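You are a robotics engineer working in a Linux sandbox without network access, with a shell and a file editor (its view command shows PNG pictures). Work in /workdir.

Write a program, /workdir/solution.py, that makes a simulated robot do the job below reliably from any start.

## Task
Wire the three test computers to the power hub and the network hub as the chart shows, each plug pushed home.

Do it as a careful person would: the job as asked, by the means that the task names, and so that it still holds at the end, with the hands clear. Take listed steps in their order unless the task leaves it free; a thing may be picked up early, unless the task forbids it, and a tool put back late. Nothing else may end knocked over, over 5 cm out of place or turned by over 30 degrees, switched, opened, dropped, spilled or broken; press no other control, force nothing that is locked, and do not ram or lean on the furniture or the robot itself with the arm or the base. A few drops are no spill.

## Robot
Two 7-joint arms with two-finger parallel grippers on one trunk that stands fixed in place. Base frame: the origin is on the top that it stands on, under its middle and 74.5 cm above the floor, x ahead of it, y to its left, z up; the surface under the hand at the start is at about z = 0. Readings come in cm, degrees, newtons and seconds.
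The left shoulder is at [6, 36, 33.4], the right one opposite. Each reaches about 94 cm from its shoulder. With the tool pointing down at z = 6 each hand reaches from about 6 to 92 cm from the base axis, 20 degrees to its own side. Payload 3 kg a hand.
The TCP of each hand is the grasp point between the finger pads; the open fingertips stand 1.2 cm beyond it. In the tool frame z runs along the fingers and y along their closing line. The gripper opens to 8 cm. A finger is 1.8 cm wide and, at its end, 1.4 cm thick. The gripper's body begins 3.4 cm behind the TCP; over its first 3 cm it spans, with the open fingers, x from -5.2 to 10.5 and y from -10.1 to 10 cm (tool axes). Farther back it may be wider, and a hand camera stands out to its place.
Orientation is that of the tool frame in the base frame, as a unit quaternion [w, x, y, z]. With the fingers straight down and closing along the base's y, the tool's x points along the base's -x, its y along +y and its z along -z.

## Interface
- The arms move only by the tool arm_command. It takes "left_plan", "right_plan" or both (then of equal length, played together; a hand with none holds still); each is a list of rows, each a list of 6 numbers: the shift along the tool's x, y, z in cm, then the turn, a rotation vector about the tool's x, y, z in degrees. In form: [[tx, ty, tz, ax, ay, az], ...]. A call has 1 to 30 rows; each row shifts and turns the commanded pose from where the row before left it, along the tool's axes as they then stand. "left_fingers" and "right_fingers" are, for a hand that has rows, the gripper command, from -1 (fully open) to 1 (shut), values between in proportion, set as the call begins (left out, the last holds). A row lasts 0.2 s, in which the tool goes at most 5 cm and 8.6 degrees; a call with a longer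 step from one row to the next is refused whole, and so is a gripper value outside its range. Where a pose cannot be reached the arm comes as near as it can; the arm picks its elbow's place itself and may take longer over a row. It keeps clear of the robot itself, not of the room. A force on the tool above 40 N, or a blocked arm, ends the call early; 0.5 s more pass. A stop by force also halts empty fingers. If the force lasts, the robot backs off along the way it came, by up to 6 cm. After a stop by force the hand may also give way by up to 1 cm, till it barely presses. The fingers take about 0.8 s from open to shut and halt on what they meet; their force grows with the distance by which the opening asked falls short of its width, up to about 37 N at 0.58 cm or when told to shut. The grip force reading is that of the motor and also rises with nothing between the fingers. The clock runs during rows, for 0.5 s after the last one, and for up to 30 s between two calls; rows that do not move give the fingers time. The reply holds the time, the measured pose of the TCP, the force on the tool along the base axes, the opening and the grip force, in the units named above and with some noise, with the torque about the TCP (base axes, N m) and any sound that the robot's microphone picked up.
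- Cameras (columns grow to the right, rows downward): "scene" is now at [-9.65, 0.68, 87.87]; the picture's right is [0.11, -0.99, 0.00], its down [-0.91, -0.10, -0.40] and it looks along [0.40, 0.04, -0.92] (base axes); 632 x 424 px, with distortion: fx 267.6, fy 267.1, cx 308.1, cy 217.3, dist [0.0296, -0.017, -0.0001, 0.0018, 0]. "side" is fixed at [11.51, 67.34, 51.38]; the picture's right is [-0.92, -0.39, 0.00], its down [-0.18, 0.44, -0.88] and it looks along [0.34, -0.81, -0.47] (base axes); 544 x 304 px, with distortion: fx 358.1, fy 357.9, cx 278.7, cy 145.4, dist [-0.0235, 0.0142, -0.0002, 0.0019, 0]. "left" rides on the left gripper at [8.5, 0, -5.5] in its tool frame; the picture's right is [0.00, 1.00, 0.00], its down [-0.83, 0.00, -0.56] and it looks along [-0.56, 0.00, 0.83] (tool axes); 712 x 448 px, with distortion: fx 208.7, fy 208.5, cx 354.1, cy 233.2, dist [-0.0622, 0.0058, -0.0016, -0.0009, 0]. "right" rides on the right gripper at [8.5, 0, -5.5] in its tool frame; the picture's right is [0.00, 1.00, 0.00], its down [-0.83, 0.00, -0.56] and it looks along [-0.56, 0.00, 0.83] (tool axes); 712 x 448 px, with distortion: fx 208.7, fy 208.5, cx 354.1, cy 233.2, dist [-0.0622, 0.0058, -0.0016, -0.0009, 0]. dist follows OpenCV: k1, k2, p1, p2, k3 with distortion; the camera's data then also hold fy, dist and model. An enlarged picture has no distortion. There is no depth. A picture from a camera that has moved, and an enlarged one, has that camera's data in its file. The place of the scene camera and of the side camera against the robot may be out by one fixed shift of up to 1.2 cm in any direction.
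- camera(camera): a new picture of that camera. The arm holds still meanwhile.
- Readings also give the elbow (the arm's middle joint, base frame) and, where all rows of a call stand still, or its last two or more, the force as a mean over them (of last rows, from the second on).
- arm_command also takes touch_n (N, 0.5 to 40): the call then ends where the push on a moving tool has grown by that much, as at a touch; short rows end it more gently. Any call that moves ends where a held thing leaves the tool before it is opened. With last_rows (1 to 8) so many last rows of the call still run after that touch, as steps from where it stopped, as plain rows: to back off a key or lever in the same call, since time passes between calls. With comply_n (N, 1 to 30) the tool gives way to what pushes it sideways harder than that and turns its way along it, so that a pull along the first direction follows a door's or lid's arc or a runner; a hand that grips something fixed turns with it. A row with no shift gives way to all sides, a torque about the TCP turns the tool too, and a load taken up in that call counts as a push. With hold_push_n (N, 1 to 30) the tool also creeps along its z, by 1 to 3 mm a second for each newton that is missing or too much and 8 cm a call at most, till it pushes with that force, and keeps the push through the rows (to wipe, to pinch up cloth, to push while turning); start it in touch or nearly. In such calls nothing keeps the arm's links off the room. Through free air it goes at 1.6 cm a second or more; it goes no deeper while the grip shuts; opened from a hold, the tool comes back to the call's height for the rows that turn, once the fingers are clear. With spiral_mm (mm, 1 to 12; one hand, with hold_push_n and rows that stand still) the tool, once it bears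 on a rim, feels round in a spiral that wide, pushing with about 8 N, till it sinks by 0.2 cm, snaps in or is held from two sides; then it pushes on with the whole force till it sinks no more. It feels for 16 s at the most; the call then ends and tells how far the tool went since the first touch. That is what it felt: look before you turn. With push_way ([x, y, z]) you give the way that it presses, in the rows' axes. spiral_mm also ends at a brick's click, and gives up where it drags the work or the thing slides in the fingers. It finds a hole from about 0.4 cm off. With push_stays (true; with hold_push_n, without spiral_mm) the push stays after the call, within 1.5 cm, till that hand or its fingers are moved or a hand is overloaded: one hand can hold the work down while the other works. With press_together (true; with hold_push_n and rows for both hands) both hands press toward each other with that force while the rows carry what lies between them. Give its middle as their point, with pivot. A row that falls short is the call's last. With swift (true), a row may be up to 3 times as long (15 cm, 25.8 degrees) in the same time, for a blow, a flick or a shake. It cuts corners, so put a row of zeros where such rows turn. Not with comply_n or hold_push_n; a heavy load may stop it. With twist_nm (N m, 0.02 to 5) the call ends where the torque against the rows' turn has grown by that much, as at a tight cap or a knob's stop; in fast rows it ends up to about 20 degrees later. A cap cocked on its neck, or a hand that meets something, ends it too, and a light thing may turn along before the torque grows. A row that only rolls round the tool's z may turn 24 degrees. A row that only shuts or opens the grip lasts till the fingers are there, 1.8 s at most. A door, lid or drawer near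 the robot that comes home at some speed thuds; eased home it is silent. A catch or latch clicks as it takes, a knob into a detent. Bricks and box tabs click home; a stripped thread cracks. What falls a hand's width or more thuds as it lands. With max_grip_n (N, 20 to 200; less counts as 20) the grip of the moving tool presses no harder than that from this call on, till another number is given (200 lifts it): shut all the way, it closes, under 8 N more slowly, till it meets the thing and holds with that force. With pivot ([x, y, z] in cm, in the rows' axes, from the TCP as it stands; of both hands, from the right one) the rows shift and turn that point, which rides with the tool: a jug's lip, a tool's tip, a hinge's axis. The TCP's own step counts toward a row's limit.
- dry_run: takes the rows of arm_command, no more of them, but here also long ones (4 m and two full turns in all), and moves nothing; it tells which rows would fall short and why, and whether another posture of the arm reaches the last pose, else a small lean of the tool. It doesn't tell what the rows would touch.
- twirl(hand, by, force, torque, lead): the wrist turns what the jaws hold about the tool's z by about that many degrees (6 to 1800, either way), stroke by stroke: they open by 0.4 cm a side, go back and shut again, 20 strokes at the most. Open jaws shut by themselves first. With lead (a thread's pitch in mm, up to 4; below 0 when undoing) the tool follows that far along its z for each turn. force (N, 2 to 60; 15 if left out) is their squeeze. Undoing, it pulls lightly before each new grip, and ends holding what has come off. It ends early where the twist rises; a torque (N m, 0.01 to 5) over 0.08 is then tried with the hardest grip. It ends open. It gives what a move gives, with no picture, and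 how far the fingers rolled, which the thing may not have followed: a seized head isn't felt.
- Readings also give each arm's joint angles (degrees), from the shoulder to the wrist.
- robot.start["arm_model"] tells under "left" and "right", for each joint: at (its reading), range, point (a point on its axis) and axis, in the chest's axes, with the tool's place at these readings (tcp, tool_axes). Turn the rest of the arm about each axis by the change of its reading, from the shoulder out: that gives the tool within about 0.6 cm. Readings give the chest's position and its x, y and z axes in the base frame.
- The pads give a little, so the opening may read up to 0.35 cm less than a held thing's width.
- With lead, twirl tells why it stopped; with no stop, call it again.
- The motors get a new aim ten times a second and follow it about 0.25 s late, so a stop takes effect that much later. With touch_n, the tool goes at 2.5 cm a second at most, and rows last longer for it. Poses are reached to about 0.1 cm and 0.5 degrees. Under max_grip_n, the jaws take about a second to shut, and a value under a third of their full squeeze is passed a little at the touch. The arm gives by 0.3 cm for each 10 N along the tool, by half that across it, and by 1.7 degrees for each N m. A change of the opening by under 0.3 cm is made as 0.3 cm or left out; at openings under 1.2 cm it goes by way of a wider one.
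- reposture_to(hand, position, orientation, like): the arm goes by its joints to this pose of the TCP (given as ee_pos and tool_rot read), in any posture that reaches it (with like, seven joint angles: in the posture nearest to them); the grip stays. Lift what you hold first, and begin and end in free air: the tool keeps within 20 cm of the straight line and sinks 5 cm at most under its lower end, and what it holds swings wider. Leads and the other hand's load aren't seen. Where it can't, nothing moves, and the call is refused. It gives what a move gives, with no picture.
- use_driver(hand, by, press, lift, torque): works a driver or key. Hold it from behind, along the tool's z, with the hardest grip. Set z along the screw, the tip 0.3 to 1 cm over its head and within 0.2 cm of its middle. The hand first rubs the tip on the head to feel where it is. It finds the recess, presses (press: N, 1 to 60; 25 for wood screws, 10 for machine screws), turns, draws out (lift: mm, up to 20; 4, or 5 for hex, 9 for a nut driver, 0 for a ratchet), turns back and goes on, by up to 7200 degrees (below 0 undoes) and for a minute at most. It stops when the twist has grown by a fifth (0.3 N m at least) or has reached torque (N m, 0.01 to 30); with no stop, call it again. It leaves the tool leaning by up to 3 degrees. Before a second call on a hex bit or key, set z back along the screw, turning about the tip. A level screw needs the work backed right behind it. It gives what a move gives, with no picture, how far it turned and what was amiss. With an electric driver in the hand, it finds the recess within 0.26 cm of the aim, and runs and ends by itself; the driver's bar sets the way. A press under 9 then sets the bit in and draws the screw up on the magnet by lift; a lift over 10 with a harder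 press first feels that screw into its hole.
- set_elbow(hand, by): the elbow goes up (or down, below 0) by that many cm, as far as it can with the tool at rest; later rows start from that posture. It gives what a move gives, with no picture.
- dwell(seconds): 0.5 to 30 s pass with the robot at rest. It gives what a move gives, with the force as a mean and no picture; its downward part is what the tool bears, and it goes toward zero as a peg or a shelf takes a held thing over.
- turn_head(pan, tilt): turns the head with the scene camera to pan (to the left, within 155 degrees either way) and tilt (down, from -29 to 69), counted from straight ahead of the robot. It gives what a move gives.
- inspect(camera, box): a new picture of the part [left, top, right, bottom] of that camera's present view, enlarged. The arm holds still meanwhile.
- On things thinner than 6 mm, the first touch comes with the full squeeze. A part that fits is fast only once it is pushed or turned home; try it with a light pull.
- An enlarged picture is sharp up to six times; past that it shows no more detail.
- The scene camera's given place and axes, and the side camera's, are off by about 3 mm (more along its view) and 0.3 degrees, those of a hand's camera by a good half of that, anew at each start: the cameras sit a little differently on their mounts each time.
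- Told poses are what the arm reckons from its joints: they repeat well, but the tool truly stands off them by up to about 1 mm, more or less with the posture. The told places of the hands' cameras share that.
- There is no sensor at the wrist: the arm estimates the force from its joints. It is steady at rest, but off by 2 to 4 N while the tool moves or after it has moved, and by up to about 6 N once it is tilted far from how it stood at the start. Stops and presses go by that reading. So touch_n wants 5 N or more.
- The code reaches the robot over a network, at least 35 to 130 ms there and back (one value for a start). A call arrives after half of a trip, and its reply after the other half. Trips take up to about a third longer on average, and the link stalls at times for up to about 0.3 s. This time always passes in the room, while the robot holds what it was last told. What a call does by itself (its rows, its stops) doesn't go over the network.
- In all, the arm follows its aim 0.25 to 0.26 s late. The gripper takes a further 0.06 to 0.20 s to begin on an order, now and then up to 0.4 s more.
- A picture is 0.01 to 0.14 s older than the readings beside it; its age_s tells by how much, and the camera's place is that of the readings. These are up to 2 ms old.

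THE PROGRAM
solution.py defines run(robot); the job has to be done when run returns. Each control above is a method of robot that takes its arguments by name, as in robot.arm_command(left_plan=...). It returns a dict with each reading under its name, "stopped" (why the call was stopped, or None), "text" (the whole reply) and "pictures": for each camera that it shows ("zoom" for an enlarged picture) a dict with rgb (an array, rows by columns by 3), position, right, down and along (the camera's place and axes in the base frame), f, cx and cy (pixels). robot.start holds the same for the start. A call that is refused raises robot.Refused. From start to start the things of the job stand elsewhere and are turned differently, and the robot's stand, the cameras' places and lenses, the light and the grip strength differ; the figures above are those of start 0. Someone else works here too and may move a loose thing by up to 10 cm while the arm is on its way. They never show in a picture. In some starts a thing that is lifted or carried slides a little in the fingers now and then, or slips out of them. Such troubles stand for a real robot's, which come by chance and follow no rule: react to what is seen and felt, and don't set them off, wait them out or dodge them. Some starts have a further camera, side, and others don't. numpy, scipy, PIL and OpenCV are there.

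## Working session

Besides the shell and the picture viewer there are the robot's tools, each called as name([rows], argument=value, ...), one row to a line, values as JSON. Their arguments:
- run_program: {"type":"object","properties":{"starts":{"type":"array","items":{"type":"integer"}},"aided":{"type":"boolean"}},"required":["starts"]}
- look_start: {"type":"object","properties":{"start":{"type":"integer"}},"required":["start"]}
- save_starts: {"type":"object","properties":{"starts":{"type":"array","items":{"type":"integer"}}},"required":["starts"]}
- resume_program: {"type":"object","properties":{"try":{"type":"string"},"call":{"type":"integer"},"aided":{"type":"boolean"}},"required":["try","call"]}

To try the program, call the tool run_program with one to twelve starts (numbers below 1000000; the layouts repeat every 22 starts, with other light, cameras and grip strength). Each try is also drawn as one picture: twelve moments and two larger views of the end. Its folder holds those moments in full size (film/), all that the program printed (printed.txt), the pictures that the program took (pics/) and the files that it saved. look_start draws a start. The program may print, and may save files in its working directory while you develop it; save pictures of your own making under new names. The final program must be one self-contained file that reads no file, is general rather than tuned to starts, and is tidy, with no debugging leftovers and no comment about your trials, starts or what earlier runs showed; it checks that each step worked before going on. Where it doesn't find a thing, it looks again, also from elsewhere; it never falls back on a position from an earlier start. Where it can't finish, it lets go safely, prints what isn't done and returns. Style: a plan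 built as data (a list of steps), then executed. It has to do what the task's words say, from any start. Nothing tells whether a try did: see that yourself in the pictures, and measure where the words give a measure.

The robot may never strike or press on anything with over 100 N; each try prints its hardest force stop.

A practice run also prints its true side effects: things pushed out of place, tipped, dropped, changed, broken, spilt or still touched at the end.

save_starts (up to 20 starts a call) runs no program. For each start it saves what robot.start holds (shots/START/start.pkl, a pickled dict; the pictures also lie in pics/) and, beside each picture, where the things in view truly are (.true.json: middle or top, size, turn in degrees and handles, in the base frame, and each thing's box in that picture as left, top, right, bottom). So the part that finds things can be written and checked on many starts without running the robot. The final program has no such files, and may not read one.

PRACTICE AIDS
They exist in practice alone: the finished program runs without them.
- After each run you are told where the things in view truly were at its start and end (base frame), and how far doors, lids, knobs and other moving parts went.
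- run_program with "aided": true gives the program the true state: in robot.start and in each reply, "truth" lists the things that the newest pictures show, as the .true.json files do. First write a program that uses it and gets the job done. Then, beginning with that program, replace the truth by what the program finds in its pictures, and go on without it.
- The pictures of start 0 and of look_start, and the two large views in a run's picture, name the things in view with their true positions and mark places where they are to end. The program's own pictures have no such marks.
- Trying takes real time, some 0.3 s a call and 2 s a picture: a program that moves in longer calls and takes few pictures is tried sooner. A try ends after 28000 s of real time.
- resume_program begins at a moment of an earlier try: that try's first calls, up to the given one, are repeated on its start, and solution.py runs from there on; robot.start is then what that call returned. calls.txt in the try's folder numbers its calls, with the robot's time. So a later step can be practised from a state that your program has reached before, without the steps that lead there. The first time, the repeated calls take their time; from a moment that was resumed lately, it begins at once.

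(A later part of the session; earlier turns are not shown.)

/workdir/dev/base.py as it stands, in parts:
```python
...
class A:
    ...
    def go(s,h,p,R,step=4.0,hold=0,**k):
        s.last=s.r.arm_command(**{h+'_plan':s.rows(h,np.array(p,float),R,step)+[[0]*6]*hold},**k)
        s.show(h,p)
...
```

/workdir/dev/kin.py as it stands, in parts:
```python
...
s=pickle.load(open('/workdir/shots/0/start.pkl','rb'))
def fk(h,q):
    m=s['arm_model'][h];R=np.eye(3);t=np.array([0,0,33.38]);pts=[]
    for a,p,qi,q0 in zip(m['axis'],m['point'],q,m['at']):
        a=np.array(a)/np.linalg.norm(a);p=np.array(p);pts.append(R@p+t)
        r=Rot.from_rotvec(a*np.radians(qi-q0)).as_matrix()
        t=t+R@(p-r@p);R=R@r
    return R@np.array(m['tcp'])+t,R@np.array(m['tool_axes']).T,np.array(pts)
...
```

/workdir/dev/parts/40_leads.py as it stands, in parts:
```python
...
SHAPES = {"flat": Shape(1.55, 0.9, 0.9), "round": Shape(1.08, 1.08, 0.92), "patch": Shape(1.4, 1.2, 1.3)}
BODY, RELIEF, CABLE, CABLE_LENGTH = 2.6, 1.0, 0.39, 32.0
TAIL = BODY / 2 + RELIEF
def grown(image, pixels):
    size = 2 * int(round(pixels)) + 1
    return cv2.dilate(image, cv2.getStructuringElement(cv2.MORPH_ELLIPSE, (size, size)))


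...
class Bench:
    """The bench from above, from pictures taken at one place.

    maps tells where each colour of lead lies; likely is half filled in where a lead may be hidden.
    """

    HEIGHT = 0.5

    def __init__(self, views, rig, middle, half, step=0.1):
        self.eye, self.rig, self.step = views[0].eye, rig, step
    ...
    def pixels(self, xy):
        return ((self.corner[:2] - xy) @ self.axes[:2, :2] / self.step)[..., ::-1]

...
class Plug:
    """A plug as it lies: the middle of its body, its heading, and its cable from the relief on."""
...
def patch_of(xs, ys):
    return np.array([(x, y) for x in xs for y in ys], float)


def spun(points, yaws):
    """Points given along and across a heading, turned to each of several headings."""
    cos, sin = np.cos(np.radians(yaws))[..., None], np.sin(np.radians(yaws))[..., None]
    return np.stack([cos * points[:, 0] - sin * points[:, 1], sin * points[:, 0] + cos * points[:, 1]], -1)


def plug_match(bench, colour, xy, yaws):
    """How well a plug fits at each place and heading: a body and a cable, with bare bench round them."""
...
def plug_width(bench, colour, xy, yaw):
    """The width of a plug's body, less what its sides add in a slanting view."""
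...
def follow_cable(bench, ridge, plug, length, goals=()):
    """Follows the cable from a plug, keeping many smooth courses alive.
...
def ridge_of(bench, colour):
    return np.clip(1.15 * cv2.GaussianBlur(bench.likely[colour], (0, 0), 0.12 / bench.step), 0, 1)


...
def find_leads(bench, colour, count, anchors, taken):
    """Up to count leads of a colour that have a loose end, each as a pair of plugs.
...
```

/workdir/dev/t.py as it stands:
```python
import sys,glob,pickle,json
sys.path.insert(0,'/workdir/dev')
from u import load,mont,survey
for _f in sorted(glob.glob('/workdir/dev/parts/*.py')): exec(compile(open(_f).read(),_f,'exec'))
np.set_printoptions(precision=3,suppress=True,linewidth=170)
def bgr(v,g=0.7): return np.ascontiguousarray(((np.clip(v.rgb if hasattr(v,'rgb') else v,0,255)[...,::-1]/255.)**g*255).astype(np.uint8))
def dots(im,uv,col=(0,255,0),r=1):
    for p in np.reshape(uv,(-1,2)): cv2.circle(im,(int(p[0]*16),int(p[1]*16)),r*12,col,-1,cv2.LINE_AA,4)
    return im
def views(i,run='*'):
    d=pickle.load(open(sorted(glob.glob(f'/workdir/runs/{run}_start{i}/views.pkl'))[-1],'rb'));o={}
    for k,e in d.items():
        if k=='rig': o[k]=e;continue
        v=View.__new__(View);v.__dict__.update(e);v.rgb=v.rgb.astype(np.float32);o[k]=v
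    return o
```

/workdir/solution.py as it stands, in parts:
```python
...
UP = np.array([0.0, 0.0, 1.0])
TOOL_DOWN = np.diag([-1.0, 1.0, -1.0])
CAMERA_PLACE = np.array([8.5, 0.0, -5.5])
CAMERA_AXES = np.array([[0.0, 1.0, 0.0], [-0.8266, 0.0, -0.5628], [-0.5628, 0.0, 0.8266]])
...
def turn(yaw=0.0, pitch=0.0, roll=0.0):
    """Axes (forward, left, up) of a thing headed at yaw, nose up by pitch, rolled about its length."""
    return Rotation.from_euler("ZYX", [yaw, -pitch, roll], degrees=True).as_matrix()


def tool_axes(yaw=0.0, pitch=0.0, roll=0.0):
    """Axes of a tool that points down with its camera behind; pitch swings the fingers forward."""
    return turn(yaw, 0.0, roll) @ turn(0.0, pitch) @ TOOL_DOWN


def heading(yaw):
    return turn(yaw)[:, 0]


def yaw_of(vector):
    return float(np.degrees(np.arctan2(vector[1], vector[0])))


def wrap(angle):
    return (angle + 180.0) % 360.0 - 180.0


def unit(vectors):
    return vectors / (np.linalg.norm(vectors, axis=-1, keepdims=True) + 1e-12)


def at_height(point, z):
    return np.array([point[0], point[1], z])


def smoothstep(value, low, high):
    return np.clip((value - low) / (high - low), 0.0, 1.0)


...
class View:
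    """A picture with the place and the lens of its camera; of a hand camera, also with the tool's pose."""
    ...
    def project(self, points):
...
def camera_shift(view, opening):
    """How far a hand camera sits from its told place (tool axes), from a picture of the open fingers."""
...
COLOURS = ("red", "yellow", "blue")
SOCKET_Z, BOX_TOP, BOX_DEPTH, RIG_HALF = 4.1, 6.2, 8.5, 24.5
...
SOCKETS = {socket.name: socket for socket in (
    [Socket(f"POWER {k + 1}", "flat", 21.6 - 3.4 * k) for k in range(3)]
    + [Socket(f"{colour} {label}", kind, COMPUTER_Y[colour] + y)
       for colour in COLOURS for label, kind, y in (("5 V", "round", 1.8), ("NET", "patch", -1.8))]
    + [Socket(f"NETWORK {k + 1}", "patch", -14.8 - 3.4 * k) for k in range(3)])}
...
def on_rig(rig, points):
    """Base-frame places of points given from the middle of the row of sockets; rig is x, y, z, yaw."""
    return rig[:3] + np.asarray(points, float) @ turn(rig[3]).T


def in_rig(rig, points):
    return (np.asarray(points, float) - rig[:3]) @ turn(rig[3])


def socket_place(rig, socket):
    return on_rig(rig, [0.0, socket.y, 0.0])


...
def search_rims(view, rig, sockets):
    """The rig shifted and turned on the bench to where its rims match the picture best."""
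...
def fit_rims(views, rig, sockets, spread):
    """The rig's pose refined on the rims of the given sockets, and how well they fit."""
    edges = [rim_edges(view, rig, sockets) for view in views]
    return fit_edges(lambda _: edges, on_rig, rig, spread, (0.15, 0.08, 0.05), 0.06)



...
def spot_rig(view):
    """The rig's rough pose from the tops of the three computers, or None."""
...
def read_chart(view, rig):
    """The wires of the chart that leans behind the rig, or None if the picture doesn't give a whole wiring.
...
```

```bash
cd /workdir && cat > dev/parts/50_grasp.py <<'EOF'


# ------------------------------------------------------------------ where the hand fits

Pose = namedtuple("Pose", "place yaw pitch")
Grasp = namedtuple("Grasp", "pose opening behind backward direct cost")
FINGER, TRAVEL_Z = 1.45, 7.4


def block(xs, ys, zs):
    return np.array(list(itertools.product(xs, ys, zs)), float)


HAND_UNDERSIDE = np.concatenate([block([-2.15, 0.0, 2.15], np.linspace(-10.3, 10.3, 21), [-3.4]),
                                 block([-2.15, 2.15], np.linspace(-10.3, 10.3, 11), [-5.5]),
                                 block([-5.4, -4.1, -2.9], [-1.9, 0.0, 1.9], [-4.4, -6.0]),
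                                 block([7.5, 9.6], [-1.7, 0.0, 1.7], [-5.1]), block([11.0], [-1.7, 1.7], [-7.0])])
FINGER_OUTLINE = np.concatenate([block([-0.9, 0.9], [0.0, FINGER], [1.2, -0.5]), block([-1.05, 1.05], [2.7], [-2.1])])


class Room:
    """What the hand has to keep clear of, and what the arm reaches without folding up or stretching out."""

    def __init__(self, rig, shoulder, seated):
        self.rig, self.shoulder, self.seats = rig, shoulder, [socket.y for socket in seated]

    def top(self, points):
        """The height to keep above: over the rig, its rail, the plugs in it, and what stands beside the work."""
        x, y, _ = np.moveaxis(in_rig(self.rig, points), -1, 0)
        top = np.where(np.abs(y) > 45, np.inf, np.where(np.abs(y) > 36, 3.6, 0.0))
        top = np.maximum(top, 2.4 * ((x > -1.0) & (np.abs(y) < RIG_HALF + 3)))
        for seat in self.seats:
            top = np.maximum(top, 5.0 * ((x > -BODY - RELIEF - 0.4) & (np.abs(y - seat) < 1.1)))
        return np.maximum(top, (BOX_TOP + 0.25) * ((x > -0.35) & (np.abs(y) < RIG_HALF + 0.4)))

    def clears(self, pose, opening):
        axes, finger = tool_axes(pose.yaw, pose.pitch), FINGER_OUTLINE + [0, opening / 2, 0]
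        points = pose.place + np.concatenate([HAND_UNDERSIDE, finger, finger * [1, -1, 1]]) @ axes.T
        return bool((points[:, 2] > self.top(points)).all() and points[:len(HAND_UNDERSIDE), 2].min() > 1.2
                    and abs(in_rig(self.rig, pose.place - 21 * axes[:, 2])[1]) < 39)

    def reaches(self, pose):
        along = tool_axes(pose.yaw, pose.pitch)[:, 2]
        flange = pose.place - 20.7 * along - self.shoulder
        level = at_height(flange, 0.0)
        wrist = flange - 8.8 * unit(level - (level @ along) * along)
        return 22.5 < np.linalg.norm(wrist) < 69 and -198 < yaw_of(flange) - pose.yaw < 108

    def admits(self, pose, opening):
        """Whether the hand can come straight down to a pose."""
        above = pose._replace(place=at_height(pose.place, TRAVEL_Z))
        return self.reaches(pose) and self.reaches(above) and self.clears(pose, opening)


def clutter_round(bench, plug):
    """The map of everything but a plug and its half of the lead."""
    def blanked(image, line, width):
        spared = np.ones(image.shape, np.uint8)
        cv2.polylines(spared, [np.round(bench.pixels(line)).astype(np.int32)], False, 0, round(width / bench.step))
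        return image * spared

    forward = heading(plug.yaw)[:2]
    width = max(plug.width, SHAPES[plug.kind].width) + 0.45
    width += 0.9 * abs((plug.xy - bench.eye[:2]) @ heading(plug.yaw + 90)[:2]) / bench.eye[2]
    own = blanked(bench.maps[plug.colour], plug.xy + np.outer([-1.1, 1.7], forward), width)
    own = blanked(own, np.concatenate([[plug.xy], plug.cable[:32]]), 0.9)
    others = blanked(bench.others(plug.colour), plug.xy + np.outer([1.5, 2.1], forward), width)
    return smoothstep(np.maximum(own, others), 0.35, 0.7).astype(np.float32)


def covered_area(bench, clutter, xy, yaw, xs, ys):
    """How many square cm of clutter lie in a pair of strips, one on each side of a heading."""
    across = np.linspace(*ys, max(int((ys[1] - ys[0]) / 0.15), 2))
    grid = patch_of(np.linspace(*xs, int((xs[1] - xs[0]) / 0.2)), np.concatenate([across, -across]))
    share = bench.at(clutter, np.asarray(xy)[..., None, :] + spun(grid, np.array(yaw))).mean(-1)
    return 2 * (xs[1] - xs[0]) * (ys[1] - ys[0]) * share


def finger_pose(xy, yaw, pitch):
    """The pose with the fingertips just off the bench and their pads either side of a point."""
    lean = np.radians(pitch)
    return Pose(at_height(xy, 0.12 + 1.2 * np.cos(lean) + 0.87 * abs(np.sin(lean)))
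                - (0.15 + 0.95 * np.tan(lean)) * heading(yaw), yaw, pitch)


def choose_grasp(bench, room, plug, failures=()):
    """The best way to take a plug: by its body, ready to push in, or else anywhere that lets it be moved."""
    clutter = clutter_round(bench, plug)
    spots = [(0.0, plug.xy, plug.yaw, max(plug.width, SHAPES[plug.kind].width), 20.0)]
    spots += [(TAIL + 0.5 * k, plug.cable[k], yaw_of(plug.cable[k - 2] - plug.cable[k + 2]), CABLE, 45.0)
              for k in range(2, min(26, len(plug.cable) - 2), 2)]
    options = []
    for behind, xy, yaw, width, most in spots:
        unsure = 8 * (1 - bench.at(bench.maps[plug.colour], xy + patch_of(*[[-0.1, 0, 0.1]] * 2)).max()) * (behind > 0)
        unsure += 2 * sum(np.linalg.norm(xy - failure) < 1.2 for failure in failures)
        for skew in np.linspace(-most, most, 7):
            opening = width / np.cos(np.radians(skew)) + 1.8 * abs(np.tan(np.radians(skew))) + 0.85
            strips = ((12.0, (0.0, opening / 2)), (4.5, (opening / 2, opening / 2 + FINGER + 0.15)),
                      (0.4, (opening / 2 + FINGER, opening / 2 + 2.7)))
            trouble = unsure + (skew / most) ** 2 + sum(
                weight * covered_area(bench, clutter, xy, yaw + skew, (-1.2, 1.0), ys) for weight, ys in strips)
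            for half_turns, pitch in itertools.product((-2, -1, 0, 1, 2), (4, 12, 20, -4, -12, -21, -30)):
                backward = half_turns % 2 == 1
                direct = behind == 0 and not backward and pitch > -5
                cost = trouble + 0.015 * abs(pitch - 4) + backward + (0 if direct else 3 + 0.2 * behind)
                options.append((cost, xy, yaw + skew + 180 * half_turns, pitch, opening, behind, backward, direct))
    for cost, xy, yaw, pitch, *rest in sorted(options, key=lambda option: option[0]):
        if -150 < yaw < 250 and room.admits(finger_pose(xy, yaw, pitch), rest[0]):
            return Grasp(finger_pose(xy, yaw, pitch), *rest, float(cost))
    return None


def choose_rest(bench, room, plug, grasp, side):
    """The pose at which to let go so that a plug lies free, facing the rig, on that side of its other end."""
    rig, clutter = bench.rig, clutter_round(bench, plug)
    here, other = (in_rig(rig, at_height(end.xy, 0.0))[:2] for end in (plug, plug.partner))
    spots = patch_of(np.arange(-19.0, -6.9, 1.0), np.arange(-31.0, 29.1, 1.0))
    xy = rig[:2] + spots @ turn(rig[3])[:2, :2].T
    gap = side * (spots[:, 1] - other[1])
    costs = (2.5 * covered_area(bench, clutter, xy, rig[3], (-2.0, 3.0), (0.0, 3.2))
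             + 0.5 * covered_area(bench, clutter, xy, rig[3], (-2.0 - max(grasp.behind, 3), -2.0), (0.0, 2.2))
             + 0.1 * np.linalg.norm(spots - here, axis=1) + 0.15 * np.abs(spots[:, 0] + 10)
             + 0.5 * np.maximum(6 - gap, 0) + 0.1 * np.maximum(gap - 12, 0)
             + 2.0 * np.maximum(np.linalg.norm(spots - other, axis=1) - 21, 0))
    yaws = sorted((rig[3] + 180 * k for k in range(-2, 3) if k % 2 == grasp.backward),
                  key=lambda yaw: abs(yaw - grasp.pose.yaw))[:2]
    for spot in xy[np.argsort(costs)]:
        for yaw in yaws:
            pose = finger_pose(spot - grasp.behind * heading(rig[3])[:2], yaw, grasp.pose.pitch)
            if room.admits(pose, 2.5) and room.admits(finger_pose(spot, rig[3], 4), 2.5):
                return pose
    return None
EOF
cat > dev/parts/70_hand.py <<'EOF'


# ------------------------------------------------------------------ the hands

STILL = [0.0] * 6


class Hand:
    """One arm: keeps the pose it was last told, moves it along straight lines and takes its pictures."""

    def __init__(self, robot, name):
        self.robot, self.name = robot, name
        self.side = 1.0 if name == "left" else -1.0
        self.shoulder = (np.array(robot.start["chest position"], float)
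                         + np.array(robot.start["arm_model"][name]["point"][1]) @ robot.start["chest axes"])
        self.lens = robot.start["pictures"][name]
        self.shift, self.sounds = np.zeros(3), []
        self.aim = Pose(None, 0.0, 0.0)
        self.read(robot.start)
        self.take_measured()

    def read(self, reply):
        w, x, y, z = reply[f"{self.name}_tool_rot"]
        self.tcp = np.array(reply[f"{self.name}_ee_pos"], float)
        self.axes = Rotation.from_quat([x, y, z, w]).as_matrix()
        self.opening = float(reply[f"{self.name}_grip_width"])
        self.stopped = reply.get("stopped")
        self.sounds += [sound for sound in ("snap", "pop") if sound in str(reply.get("heard"))]

    def take_measured(self):
        """Takes the measured pose for the one last told."""
        yaw, pitch, _ = Rotation.from_matrix(self.axes @ TOOL_DOWN).as_euler("ZYX", degrees=True)
        self.aim, self.aim_axes = Pose(self.tcp, self.aim.yaw + wrap(yaw - self.aim.yaw), -pitch), self.axes

    def command(self, rows, opening=None, **options):
        if opening is not None:
            options[f"{self.name}_fingers"] = float(np.clip(1 - opening / 4, -1, 1))
        self.read(self.robot.arm_command(**{f"{self.name}_plan": rows}, **options))

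    def waypoints(self, poses, stride):
        points, last = [], self.aim
        for pose in poses:
            turning = np.hypot(pose.yaw - last.yaw, pose.pitch - last.pitch)
            count = int(np.ceil(max(np.linalg.norm(pose.place - last.place) / stride, turning / 7.0, 1e-6)))
            points += [Pose(*(a + (b - a) * k / count for a, b in zip(last, pose))) for k in range(1, count + 1)]
            last = pose
        return points

    def rows_to(self, points):
        rows, place, axes = [], self.aim.place, self.aim_axes
        for point in points:
            spin = Rotation.from_matrix(axes.T @ tool_axes(point.yaw, point.pitch)).as_rotvec(degrees=True)
            spin *= min(1.0, 8.4 / (np.linalg.norm(spin) + 1e-9))
            rows.append([float(v) for v in (*(axes.T @ (point.place - place)), *spin)])
            place, axes = point.place, axes @ Rotation.from_rotvec(spin, degrees=True).as_matrix()
        return rows, axes

    def move(self, *poses, stride=4.0, rest=0, opening=None, loaded=False, **options):
        """Goes through poses in straight lines and tells whether it got to the last.

        A loaded hand gives way, so its measured pose says nothing about the one it was told.
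        """
        points = self.waypoints(poses, stride)
        for first in range(0, len(points), 28):
            part, start = points[first:first + 28], self.aim
            rows, axes = self.rows_to(part)
            self.command(rows + [STILL] * (rest if part[-1] is points[-1] else 0), opening, **options)
            self.aim, self.aim_axes = part[-1], axes
            if self.stopped:
                self.take_measured()
                if "on the row's line" in self.stopped and np.allclose(start[1:], part[-1][1:]) and len(poses) == 1:
                    way = unit(part[-1].place - start.place)
                    self.aim = start._replace(place=start.place + ((self.tcp - start.place) @ way) * way)
                    self.aim_axes = axes
                return False
        off = np.linalg.norm(self.tcp - self.aim.place)
        skew = np.degrees(Rotation.from_matrix(self.axes.T @ self.aim_axes).magnitude())
        if not loaded and (off > (0.09 if rest else 0.4) or skew > (0.7 if rest else 2.0)):
            self.take_measured()
        return loaded or (off < 0.8 and skew < 4.0)

    def shift_by(self, offset, **options):
        return self.move(self.aim._replace(place=self.aim.place + offset), **options)

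    def rise_to(self, z, **options):
        return self.aim.place[2] >= z or self.shift_by((z - self.aim.place[2]) * UP, **options)

    def set_fingers(self, opening):
        self.command([STILL] * 4, opening)

    def look(self, point, zoom):
        """A picture of the hand's camera, enlarged round a point."""
        right, down, along = CAMERA_AXES @ self.axes.T
        whole = View({**self.lens, "position": self.tcp + self.axes @ CAMERA_PLACE,
                      "right": right, "down": down, "along": along}, self.shift)
        half = whole.size / zoom / 2
        middle = np.clip(whole.project(point), half, whole.size - half)
        box = [int(round(v)) for v in (*(middle - half), *(middle + half))]
        return View(self.robot.inspect(camera=self.name, box=box)["pictures"]["zoom"], self.shift)


def camera_pose(eye, yaw, pitch):
    """The hand's pose that puts its camera at a place."""
    return Pose(eye - tool_axes(yaw, pitch) @ CAMERA_PLACE, yaw, pitch)
EOF
cat > dev/parts/80_job.py <<'EOF'


# ------------------------------------------------------------------ the order of the wires

def hanging_course(rig, wire):
    """Roughly where a wire will lie once both its plugs are in."""
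    a, b = (socket.y for socket in wire.sockets)
    depth = np.sqrt(2 * (CABLE_LENGTH / np.pi) ** 2 - ((a - b) / 2) ** 2)
    angle = np.linspace(0, np.pi, 40)
    local = np.stack([-BODY - RELIEF - depth * np.sin(angle), (a + b) / 2 + (a - b) / 2 * np.cos(angle), 0 * angle], 1)
    return on_rig(rig, local)[:, :2]


def in_the_way(course, lead):
    """How much a cable along a course would hinder taking the plugs of a lead."""
    return sum(smoothstep(np.linalg.norm(course - plug.xy, axis=1).min(), 3.6, 2.0) for plug in lead)


def middle_of(lead):
    return (lead[0].xy + lead[1].xy) / 2


def order_wires(rig, wires, leads):
    """The wires in the order that leaves the fewest plugs under cables, each with where its lead lies."""
    courses = {wire: hanging_course(rig, wire) for wire in wires}
    loose = {(a, b): in_the_way(np.concatenate([plug.cable[:33] for plug in a] + [[plug.xy for plug in a]]), b)
             for a, b in itertools.permutations(leads, 2)}
    hung = {(wire, lead): in_the_way(courses[wire], lead) for wire in wires for lead in leads}
    far = {(wire, lead): np.linalg.norm(courses[wire].mean(0) - middle_of(lead)) for wire in wires for lead in leads}

    def trouble(order):
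        order = [(wire, lead) for wire, lead in order if lead]
        return (sum(hung[wire, later] + 1.5 * loose[later, lead]
                    for (wire, lead), (_, later) in itertools.combinations(order, 2))
                + sum((far[wire, lead] / 25) ** 2 for wire, lead in order))

    shares = []
    for colour in sorted({wire.colour for wire in wires}):
        own, found = [wire for wire in wires if wire.colour == colour], [l for l in leads if l[0].colour == colour]
        found = (found + [None] * len(own))[:len(own)]
        shares.append([list(zip(own, share)) for share in itertools.permutations(found)])
    best = min((order for share in itertools.product(*shares) for order in itertools.permutations(sum(share, []))),
               key=trouble)
    return [(wire, lead and middle_of(lead)) for wire, lead in sorted(best, key=lambda item: item[1] is None)]


# ------------------------------------------------------------------ the job

class Job:
    """The state of the work, and the steps that advance it; each step tells whether it worked."""

    VIEWPOINTS = ((-14.0, -1.0), (-9.0, 9.0), (-9.0, -9.0), (-17.0, 5.0))

    def __init__(self, robot):
        self.robot = robot
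        self.hands = [Hand(robot, name) for name in ("left", "right")]
        self.hand = self.rig = self.wires = None
        self.seated = {}

    @property
    def room(self):
        return Room(self.rig, self.hand.shoulder, self.seated)

    def over_rig(self, x, y, z, pitch=0.0):
        return Pose(at_height(on_rig(self.rig, [x, y, 0.0]), z), self.rig[3], pitch)

    def look_from(self, eye, pitch):
        """Brings the camera to a place, facing the rig."""
        pose = camera_pose(eye, self.rig[3], pitch)
        self.hand.rise_to(TRAVEL_Z + 1.5)
        return self.hand.move(pose, rest=1)

    # -------------------------------------------------------------- getting ready

    def find_rig(self):
        self.rig = spot_rig(View(self.robot.start["pictures"]["scene"]))
        for pan in (0.0, -30.0, 30.0):
            if self.rig is None:
                for hand in self.hands:
                    hand.move(Pose(np.array([35.0, 40.0 * hand.side, 42.0]), 0.0, 0.0))
                self.robot.turn_head(pan=pan, tilt=60.0)
                self.rig = spot_rig(View(self.robot.camera(camera="scene")["pictures"]["scene"]))
        return self.rig is not None

    def choose_hand(self):
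        """The arm nearer the rig does the work; the other one moves aside."""
        self.hand, idle = self.hands if self.rig[1] > 0 else self.hands[::-1]
        idle.rise_to(32.0)
        idle.move(Pose(idle.shoulder + [35.0, 15.0 * idle.side, 9.0], 0.0, 0.0))
        self.hand.rise_to(32.0)
        return self.hand.move(self.over_rig(-5.0, 0.0, 32.0), opening=8.0)

    def measure_sockets(self):
        """Calibrates the camera on the open fingers, then fits the rig to the rims of its sockets."""
        hand, middle = self.hand, [socket for socket in SOCKETS.values() if abs(socket.y) < 11]

        def look(y, back, zoom):
            hand.move(self.over_rig(-back, y, 10.0), rest=2)
            return hand.look(on_rig(self.rig, [0.0, y, 0.5]), zoom)

        for y, back in ((0.0, 3.0), (2.0, 4.5), (-3.0, 2.0)):
            shift = camera_shift(look(y, back, 2.2), hand.opening)
            hand.shift = hand.shift if shift is None else shift
            view = look(y, back, 2.2)
            rig, share = fit_rims([view], search_rims(view, self.rig, middle), middle, [1, 1, 1, 2])
            if share > 0.5:
                views = [view, look(17.0, back, 3.0), look(-17.0, back, 3.0)]
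                rig, share = fit_rims(views, rig, list(SOCKETS.values()), [1, 1, 1, 2])
                if share > 0.5:
                    self.rig = rig
                    return True
        return False

    def read_wiring(self):
        for x, y, z in ((3.0, 0.0, 36.0), (0.0, 3.0, 33.0), (5.0, -3.0, 40.0), (-4.0, 0.0, 36.0)):
            self.hand.move(self.over_rig(-3.0, y, z), self.over_rig(x, y, z), rest=1)
            self.wires = read_chart(self.hand.look(on_rig(self.rig, [14.0, 0.0, 5.0]), 2.2), self.rig)
            if self.wires:
                return True
        return False

    # -------------------------------------------------------------- looking

    def survey(self, viewpoint=0):
        """The map of the whole bench in front of the rig."""
        x, y = self.VIEWPOINTS[viewpoint % len(self.VIEWPOINTS)]
        self.look_from(at_height(on_rig(self.rig, [x, y, 0.0]), 45.0), -25.0)
        views = [self.hand.look(at_height(on_rig(self.rig, [-17.0, side, 0.0]), 0.0), 2.45) for side in (14.0, -14.0)]
        return Bench(views, self.rig, on_rig(self.rig, [-18.0, 0.0, 0.0]), (22.0, 42.0))

    def loose_leads(self, bench, colour):
        wires = [wire for wire in self.wires if wire.colour == colour and not self.joined(wire)]
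        anchors = [socket for wire in wires for socket in wire.sockets if socket in self.seated]
        return find_leads(bench, colour, len(wires), anchors, self.seated) if wires else []

    def joined(self, wire):
        return all(socket in self.seated for socket in wire.sockets)

    def look_closely(self, plug):
        """The map round a plug from straight above, and the plug on it; None for a plug that has gone."""
        middle = at_height(plug.xy - 1.5 * heading(plug.yaw)[:2], 0.0)
        for pitch, ahead in itertools.product((-25.0, -35.0), (0.0, 3.0, 6.0)):
            eye = middle + ahead * unit(at_height(middle - self.hand.shoulder, 0.0)) + 21 * UP
            if self.room.reaches(camera_pose(eye, self.rig[3], pitch)):
                break
        self.look_from(eye, pitch)
        bench = Bench([self.hand.look(middle, 2.4)], self.rig, middle, (12.0, 14.0), 0.05)
        close = refine_plug(bench, plug)
        return bench, close

    # -------------------------------------------------------------- one wire

    def next_end(self, wire, leads, near):
        """The plug to move next and its socket: of two loose ones, that whose move opens the lead's fold a little."""
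        anchored = [a for a, b in leads if b.socket in wire.sockets]
        free = [lead for lead in leads if not lead[1].socket]
        empty = sorted((socket for socket in wire.sockets if socket not in self.seated), key=lambda socket: -socket.y)
        if len(empty) == 1:
            return (anchored[0], empty[0]) if anchored else None
        if not free:
            return None
        lead = min(free, key=lambda lead: 0 if near is None else np.linalg.norm(middle_of(lead) - near))
        left = turn(self.rig[3] + 90)[:2, 0]
        plugs = sorted(lead, key=lambda plug: -plug.width if wire.colour == "black" else -plug.xy @ left)
        if wire.colour == "black":
            empty.sort(key=lambda socket: socket.kind)

        def trouble(end):
            plug, socket = end
            other = in_rig(self.rig, at_height(plug.partner.xy, 0.0))[1]
            gap = (socket.y - other) * self.side_of(wire, socket)
            return max(4.0 - gap, 0.0) + 0.15 * max(gap - 12.0, 0.0)

        return min(zip(plugs, empty), key=trouble)

    @staticmethod
    def side_of(wire, socket):
        return np.sign(2 * socket.y - sum(end.y for end in wire.sockets))

    def connect(self, wire, near):
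        """Plugs in both ends of a wire, moving a plug to a better place first where it lies badly."""
        failures, misses = [], 0
        for _ in range(14):
            if self.joined(wire) or misses > len(self.VIEWPOINTS):
                break
            bench = self.survey(misses)
            end = self.next_end(wire, self.loose_leads(bench, wire.colour), near)
            close, plug = self.look_closely(end[0]) if end else (None, None)
            grasp = plug and choose_grasp(close, self.room, plug, failures)
            if not grasp:
                misses += 1
                continue
            socket, near = end[1], middle_of((plug, plug.partner))
            rest = choose_rest(bench, self.room, end[0], grasp, self.side_of(wire, socket))
            if not self.pick_up(close, plug, grasp):
                failures.append(grasp.pose.place[:2])
                continue
            lift = self.hand.tcp[2] - grasp.pose.place[2]
            fits = [end for end in wire.sockets if end not in self.seated and grasp.direct
                    and abs(self.hand.opening + 0.08 - SHAPES[end.kind].width) < 0.09]
            socket = socket if socket in fits or not fits else fits[0]
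            if fits and self.push_in(socket, grasp, lift):
                self.seated[socket] = wire.colour
            else:
                self.put_down(rest or grasp.pose, 1.2 if grasp.direct and not fits else 0.0)
        return self.joined(wire)

    def pick_up(self, bench, plug, grasp):
        """Takes hold as planned, and tells whether something of the right thickness is in the fingers."""
        hand, pose = self.hand, grasp.pose
        hand.move(pose._replace(place=at_height(pose.place, TRAVEL_Z + 1)), opening=grasp.opening, rest=1)
        spot = pose.place + [0, 0, 0.5 - pose.place[2]]
        if not still_there(Bench([hand.look(spot, 3.0)], self.rig, spot, (6.0, 6.0), 0.05), plug, grasp):
            return False
        hand.move(pose._replace(place=pose.place + 3.8 * UP), stride=1.0)
        hand.move(pose._replace(place=pose.place - 0.1 * (grasp.behind > 0) * UP), stride=0.35, touch_n=9.0)
        if hand.tcp[2] < pose.place[2] + 0.5:
            hand.set_fingers(0.0)
            if hand.opening > 0.15:
                return True
            hand.set_fingers(grasp.opening)
        hand.rise_to(TRAVEL_Z, stride=2.0)
        return False

    def carry(self, pose):
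        """Takes what the hand holds over the other cables to above a pose; tells whether it still holds it."""
        hand, width = self.hand, self.hand.opening
        hand.rise_to(TRAVEL_Z, stride=1.5)
        hand.move(pose._replace(place=at_height(pose.place, TRAVEL_Z)), stride=1.5, rest=1)
        return hand.opening > 0.6 * width

    def put_down(self, pose, drop):
        hand = self.hand
        if hand.opening > 0.15 and self.carry(pose):
            hand.move(pose._replace(place=pose.place + (drop + 0.1) * UP), stride=0.5, touch_n=9.0)
        hand.set_fingers(hand.opening + 1.2)
        hand.rise_to(TRAVEL_Z, stride=2.0)

    def push_in(self, socket, grasp, lift):
        """Pushes the held plug home and lets go. A miss is felt round in a spiral, a jam is eased by tilting."""
        hand, shape, yaw, forward = self.hand, SHAPES[socket.kind], self.rig[3], heading(self.rig[3])
        to_tip = (np.array([BODY / 2 + shape.tip, 0.0, shape.height / 2 - lift])
                  - finger_pose(np.zeros(2), 0.0, grasp.pose.pitch).place)
        mouth = socket_place(self.rig, socket)

        def pose(depth, tilt=0.0):
            return Pose(mouth + depth * forward - turn(yaw, tilt) @ to_tip, yaw, grasp.pose.pitch + tilt)

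        def snapped():
            return hand.sounds[heard:][-1:] == ["snap"]

        if not self.carry(pose(-0.9)) or not hand.move(pose(-0.9), stride=0.5, touch_n=12.0):
            return False
        heard, width = len(hand.sounds), hand.opening
        for tilt in (0.0, 6.0, -6.0, 12.0, -12.0):
            for _ in range(2):
                hand.move(pose(-0.7, tilt), stride=0.5, rest=2)
            hand.move(pose(shape.tip + 0.9, tilt), stride=0.2, touch_n=24.0, loaded=True)
            if not snapped():
                hand.shift_by(-0.1 * forward, loaded=True)
                hand.command([STILL] * 2, hold_push_n=25.0, spiral_mm=5.0, push_way=list(map(float, hand.axes.T @ forward)))
            hand.take_measured() if hand.stopped else None
            if snapped():
                hand.move(hand.aim._replace(place=hand.aim.place + ((hand.tcp - hand.aim.place) @ forward) * forward),
                          loaded=True)
                hand.set_fingers(shape.width + 0.45)
                hand.shift_by(4.0 * UP - 0.2 * forward, stride=1.0)
                return True
            miss = hand.tcp - pose(0.0, tilt).place
            depth = miss @ forward
            hand.shift_by(-(depth + 0.7) * forward, stride=0.4)
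            if depth < 0.15 or hand.opening < 0.6 * width:
                break
            mouth = mouth + miss - depth * forward
        return False

    # -------------------------------------------------------------- the end

    def plan_wiring(self):
        bench = self.survey()
        leads = [lead for colour in ("black",) + COLOURS for lead in self.loose_leads(bench, colour) if not lead[1].socket]
        return order_wires(self.rig, [wire for wire in self.wires if not self.joined(wire)], leads)

    def stand_clear(self):
        if self.hand:
            self.hand.set_fingers(max(self.hand.opening + 0.4, 1.9))
            self.hand.rise_to(TRAVEL_Z + 3)
            self.hand.move(self.over_rig(-6.0, 0.0, 32.0))


Step = namedtuple("Step", "what action arguments")


def run(robot):
    job = Job(robot)
    preparation = [Step("find the rig", job.find_rig, ()),
                   Step("bring a hand over the rig", job.choose_hand, ()),
                   Step("measure the sockets", job.measure_sockets, ()),
                   Step("read the chart", job.read_wiring, ())]
    for step in preparation:
        if not step.action(*step.arguments):
            job.stand_clear()
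            print(f"Nothing is wired: could not {step.what}.")
            return
    for _ in range(2):
        plan = [Step(f"join {wire.sockets[0].name} to {wire.sockets[1].name}", job.connect, (wire, near))
                for wire, near in job.plan_wiring()]
        undone = [step for step in plan if not step.action(*step.arguments)]
        if not undone:
            break
    job.stand_clear()
    print("\n".join(f"Not done: {step.what}." for step in undone) or "All six leads are in as the chart shows.")
EOF
cat >> dev/parts/40_leads.py <<'EOF'


def refine_plug(bench, plug):
    """A plug found again on a closer map, or None if it no longer lies there."""
    near, turns = plug.xy + patch_of(*[np.linspace(-0.9, 0.9, 19)] * 2), plug.yaw + np.linspace(-20, 20, 17)
    match = plug_match(bench, plug.colour, near, turns)
    if match.max() < 0.35:
        return None
    weight = np.exp((match - match.max()) / 0.02)
    xy, yaw = weight.sum(1) @ near / weight.sum(), float(wrap(weight.sum(0) @ turns / weight.sum()))
    close = Plug(plug.colour, xy, yaw, float(match.max()), plug_width(bench, plug.colour, xy, yaw))
    close.cable, close.partner = follow_cable(bench, ridge_of(bench, plug.colour), close, 14.0)[0], plug.partner
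    return close


def still_there(bench, plug, grasp):
    """Whether a fresh map has the lead where the fingers are about to take it."""
    at = int(round(2 * (grasp.behind - TAIL)))
    line = plug.cable[max(at - 3, 0):at + 4] if grasp.behind else plug.xy + np.outer(np.linspace(-3, 1, 9), heading(plug.yaw)[:2])
    return bench.at(grown(bench.maps[plug.colour], 0.3 / bench.step), line).mean() > 0.6
EOF
cat > dev/harness.py <<'EOF'


# ---- development harness
import pickle,functools,time as _time
_LOG=open('log.txt','w');_N=[0];_S={'t':0,'truth':None,'force':None}
def _f(x):
    if isinstance(x,Plug): return '<%s %s %s y%.0f s%.2f w%.2f%s>'%(x.colour,x.kind,np.round(x.xy,1),x.yaw,x.score,x.width,' @'+x.socket.name if x.socket else '')
    if isinstance(x,Grasp): return 'G(%s y%.0f p%.0f o%.1f b%.1f%s%s c%.1f)'%(np.round(x.pose.place,1),x.pose.yaw,x.pose.pitch,x.opening,x.behind,' back' if x.backward else '',' direct' if x.direct else '',x.cost)
    if isinstance(x,Pose): return 'P(%s y%.0f p%.0f)'%(np.round(x.place,1),x.yaw,x.pitch)
    if isinstance(x,Socket): return x.name
    if isinstance(x,Wire): return x.sockets[0].name+'-'+x.sockets[1].name
    if isinstance(x,Bench): return 'B%02d'%x.n
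    if isinstance(x,(tuple,list)): return '('+' '.join(map(_f,x))+')'
    if isinstance(x,np.ndarray): return str(np.round(x,2))
    if isinstance(x,float): return '%.2f'%x
    return str(x)
def log(*a): print(*map(_f,a),file=_LOG,flush=True)
class Spy:
    def __init__(s,r): s.r=r;s.start=r.start;s.Refused=r.Refused;s.n=0
    def __getattr__(s,n):
        def f(**k):
            o=getattr(s.r,n)(**k);s.n+=1;_S['n']=s.n
            if 'truth' in o: _S['truth']=o['truth']
            if 'right_wrist_force' in o: _S['force']=o['right_wrist_force'];_S['t']=o['t'];_S['elbow']=o['right_elbow'];_S['q']=o['right_joint angles']
            st=o.get('stopped')
            if st: log('      stop#%d'%s.n,st.split('): ')[-1][:60],np.array(o['right_ee_pos']))
            if o.get('heard'): log('      heard#%d'%s.n,o['heard'],np.array(o['right_ee_pos']))
            if 'right_elbow' in o and o['right_elbow'][1]<-42: log('      elbow',o['right_elbow'])
            return o
        return f
def _wrap(owner,name,args=lambda a:(),after=lambda a,r:(r,)):
    fn=getattr(owner,name) if owner else globals()[name]
    def g(*a,**k):
        r=fn(*a,**k);log('  #%d'%_S.get('n',0),name,*args(a),'->',*after(a,r));return r
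    setattr(owner,name,g) if owner else globals().__setitem__(name,g)
_bi=Bench.__init__
def _init(s,views,rig,middle,half,step=0.1):
    _bi(s,views,rig,middle,half,step);_N[0]+=1;s.n=_N[0]
    pickle.dump(([{**v.__dict__,'rgb':cv2.imencode('.png',v.rgb.astype(np.uint8))[1]} for v in views],rig,middle,half,step,_S['truth']),open('b%02d.pkl'%s.n,'wb'))
Bench.__init__=_init
_wrap(Job,'measure_sockets',after=lambda a,r:(r,a[0].rig,a[0].hand.shift))
_wrap(Job,'plan_wiring')
_wrap(Job,'loose_leads',lambda a:a[1:])
_wrap(Job,'look_closely')
_wrap(None,'choose_grasp')
_wrap(None,'still_there',lambda a:a[:1])
_wrap(Job,'pick_up',after=lambda a,r:(r,a[0].hand.opening,a[0].hand.tcp[2]-a[3].pose.place[2]))
_wrap(Job,'put_down',lambda a:a[1:],lambda a,r:())
_wrap(Job,'push_in',lambda a:a[1:2])
_wrap(Job,'connect',lambda a:a[1:2],lambda a,r:(r,'t=%.0f'%_S['t'],'\n'))
_run=run
def run(robot): _run(Spy(robot))
EOF
cat > dev/build.sh <<'EOF'
#!/bin/bash
cd /workdir; if [ "$1" = final ]; then cat dev/parts/*.py > solution.py; else cat dev/parts/*.py dev/harness.py $@ > solution.py; fi; python -m py_compile solution.py && wc -l solution.py
EOF
chmod +x dev/build.sh; dev/build.sh; python - <<'EOF'
import sys;sys.path.insert(0,'/workdir/dev')
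from kin import *
p,R,_=fk('right',[20,10,0,150,0,30,50]);print(p,np.degrees(np.arctan2(-R[1,0],-R[0,0])))
from t import *
from v1 import show
import time
for i in (5,12):
    o=views(i);rig=o['rig'];b=Bench([o['over19'],o['over-19']],rig,on_rig(rig,[-16,0,0]),(19,40));t=time.time()
    L=[l for c in ('black',)+COLOURS for l in find_leads(b,c,3 if c=='black' else 1,[],[])];print(len(L),time.time()-t)
    W=read_chart(o['chart'],rig);t=time.time();print([(w.sockets[0].name,n) for w,n in order_wires(rig,W,L)],time.time()-t)
    room=Room(rig,np.array([6,-36,33.4]),[]);t=time.time()
    for l in L:
        for p in l:
            g=choose_grasp(b,room,p);print(p.colour,p.kind,p.xy,round(p.yaw),g and (g.pose.pitch,g.behind,g.direct,round(g.cost,1)))
    print(time.time()-t)
EOF
```

```text
1231 solution.py
[ 43.1841219  -22.47462548   7.90088011] -30.434786903056217
6 1.9163527488708496
[('blue NET', array([ 34.354, -18.694])), ('POWER 3', array([34.8  , 11.883])), ('POWER 2', array([31.93 , -0.444])), ('POWER 1', array([23.162, 14.96 ])), ('red NET', array([25.023, -9.228])), ('yellow NET', array([ 36.378, -32.952]))] 0.034995317459106445
black round [31.041 -2.545] -23 (4, 0.0, True, 0.0)
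black flat [32.818  1.656] -23 (4, 0.0, True, 0.0)
black round [34.063  9.744] -16 (4, 0.0, True, 0.0)
black round [35.537 14.021] -17 (12, 0.0, True, 0.1)
black round [23.826 12.535] 17 (4, 0.0, True, 3.7)
black flat [22.498 17.386] 30 (4, 0.0, True, 0.1)
red patch [24.928 -6.919] 3 (4, 0.0, True, 0.0)
red patch [ 25.119 -11.537] 2 (-4, 0.0, True, 0.1)
yellow patch [ 35.678 -34.625] -43 (-21, 4.3, False, 7.9)
yellow patch [ 37.079 -31.279] -27 (-12, 4.3, False, 7.0)
blue patch [ 34.845 -20.973] 22 (4, 0.0, True, 0.3)
blue patch [ 33.864 -16.415] 22 (4, 0.0, True, 0.1)
0.32750415802001953
6 1.6684787273406982
[('blue NET', array([ 33.019, -34.937])), ('POWER 3', array([ 33.7, -18.9])), ('POWER 2', array([ 40.414, -26.861])), ('POWER 1', array([38.141, -7.211])), ('red NET', array([ 40.647, -48.277])), ('yellow NET', array([ 26.774, -48.733]))] 0.03428173065185547
black round [39.612 -9.246] 23 (4, 0.0, True, 0.1)
black flat [36.67  -5.177] 23 (4, 0.0, True, 0.0)
black flat [ 34.638 -16.842] -28 (4, 0.0, True, 0.0)
black round [ 32.763 -20.959] -27 (-4, 0.0, True, 0.5)
black flat [ 40.521 -24.563] -4 (12, 0.0, True, 0.1)
black round [ 40.307 -29.16 ] -4 (12, 0.0, True, 0.1)
red patch [ 40.833 -45.977] -7 (12, 0.0, True, 0.2)
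red patch [ 40.462 -50.577] -7 (12, 0.0, True, 0.2)
yellow patch [ 26.595 -46.433] 3 (-30, 4.3, False, 6.7)
yellow patch [ 26.952 -51.033] 3 (-30, 4.3, False, 4.4)
blue patch [ 33.241 -32.636] -6 (-12, 0.0, False, 3.5)
blue patch [ 32.798 -37.238] -6 (-12, 0.0, False, 3.3)
0.3286750316619873
```

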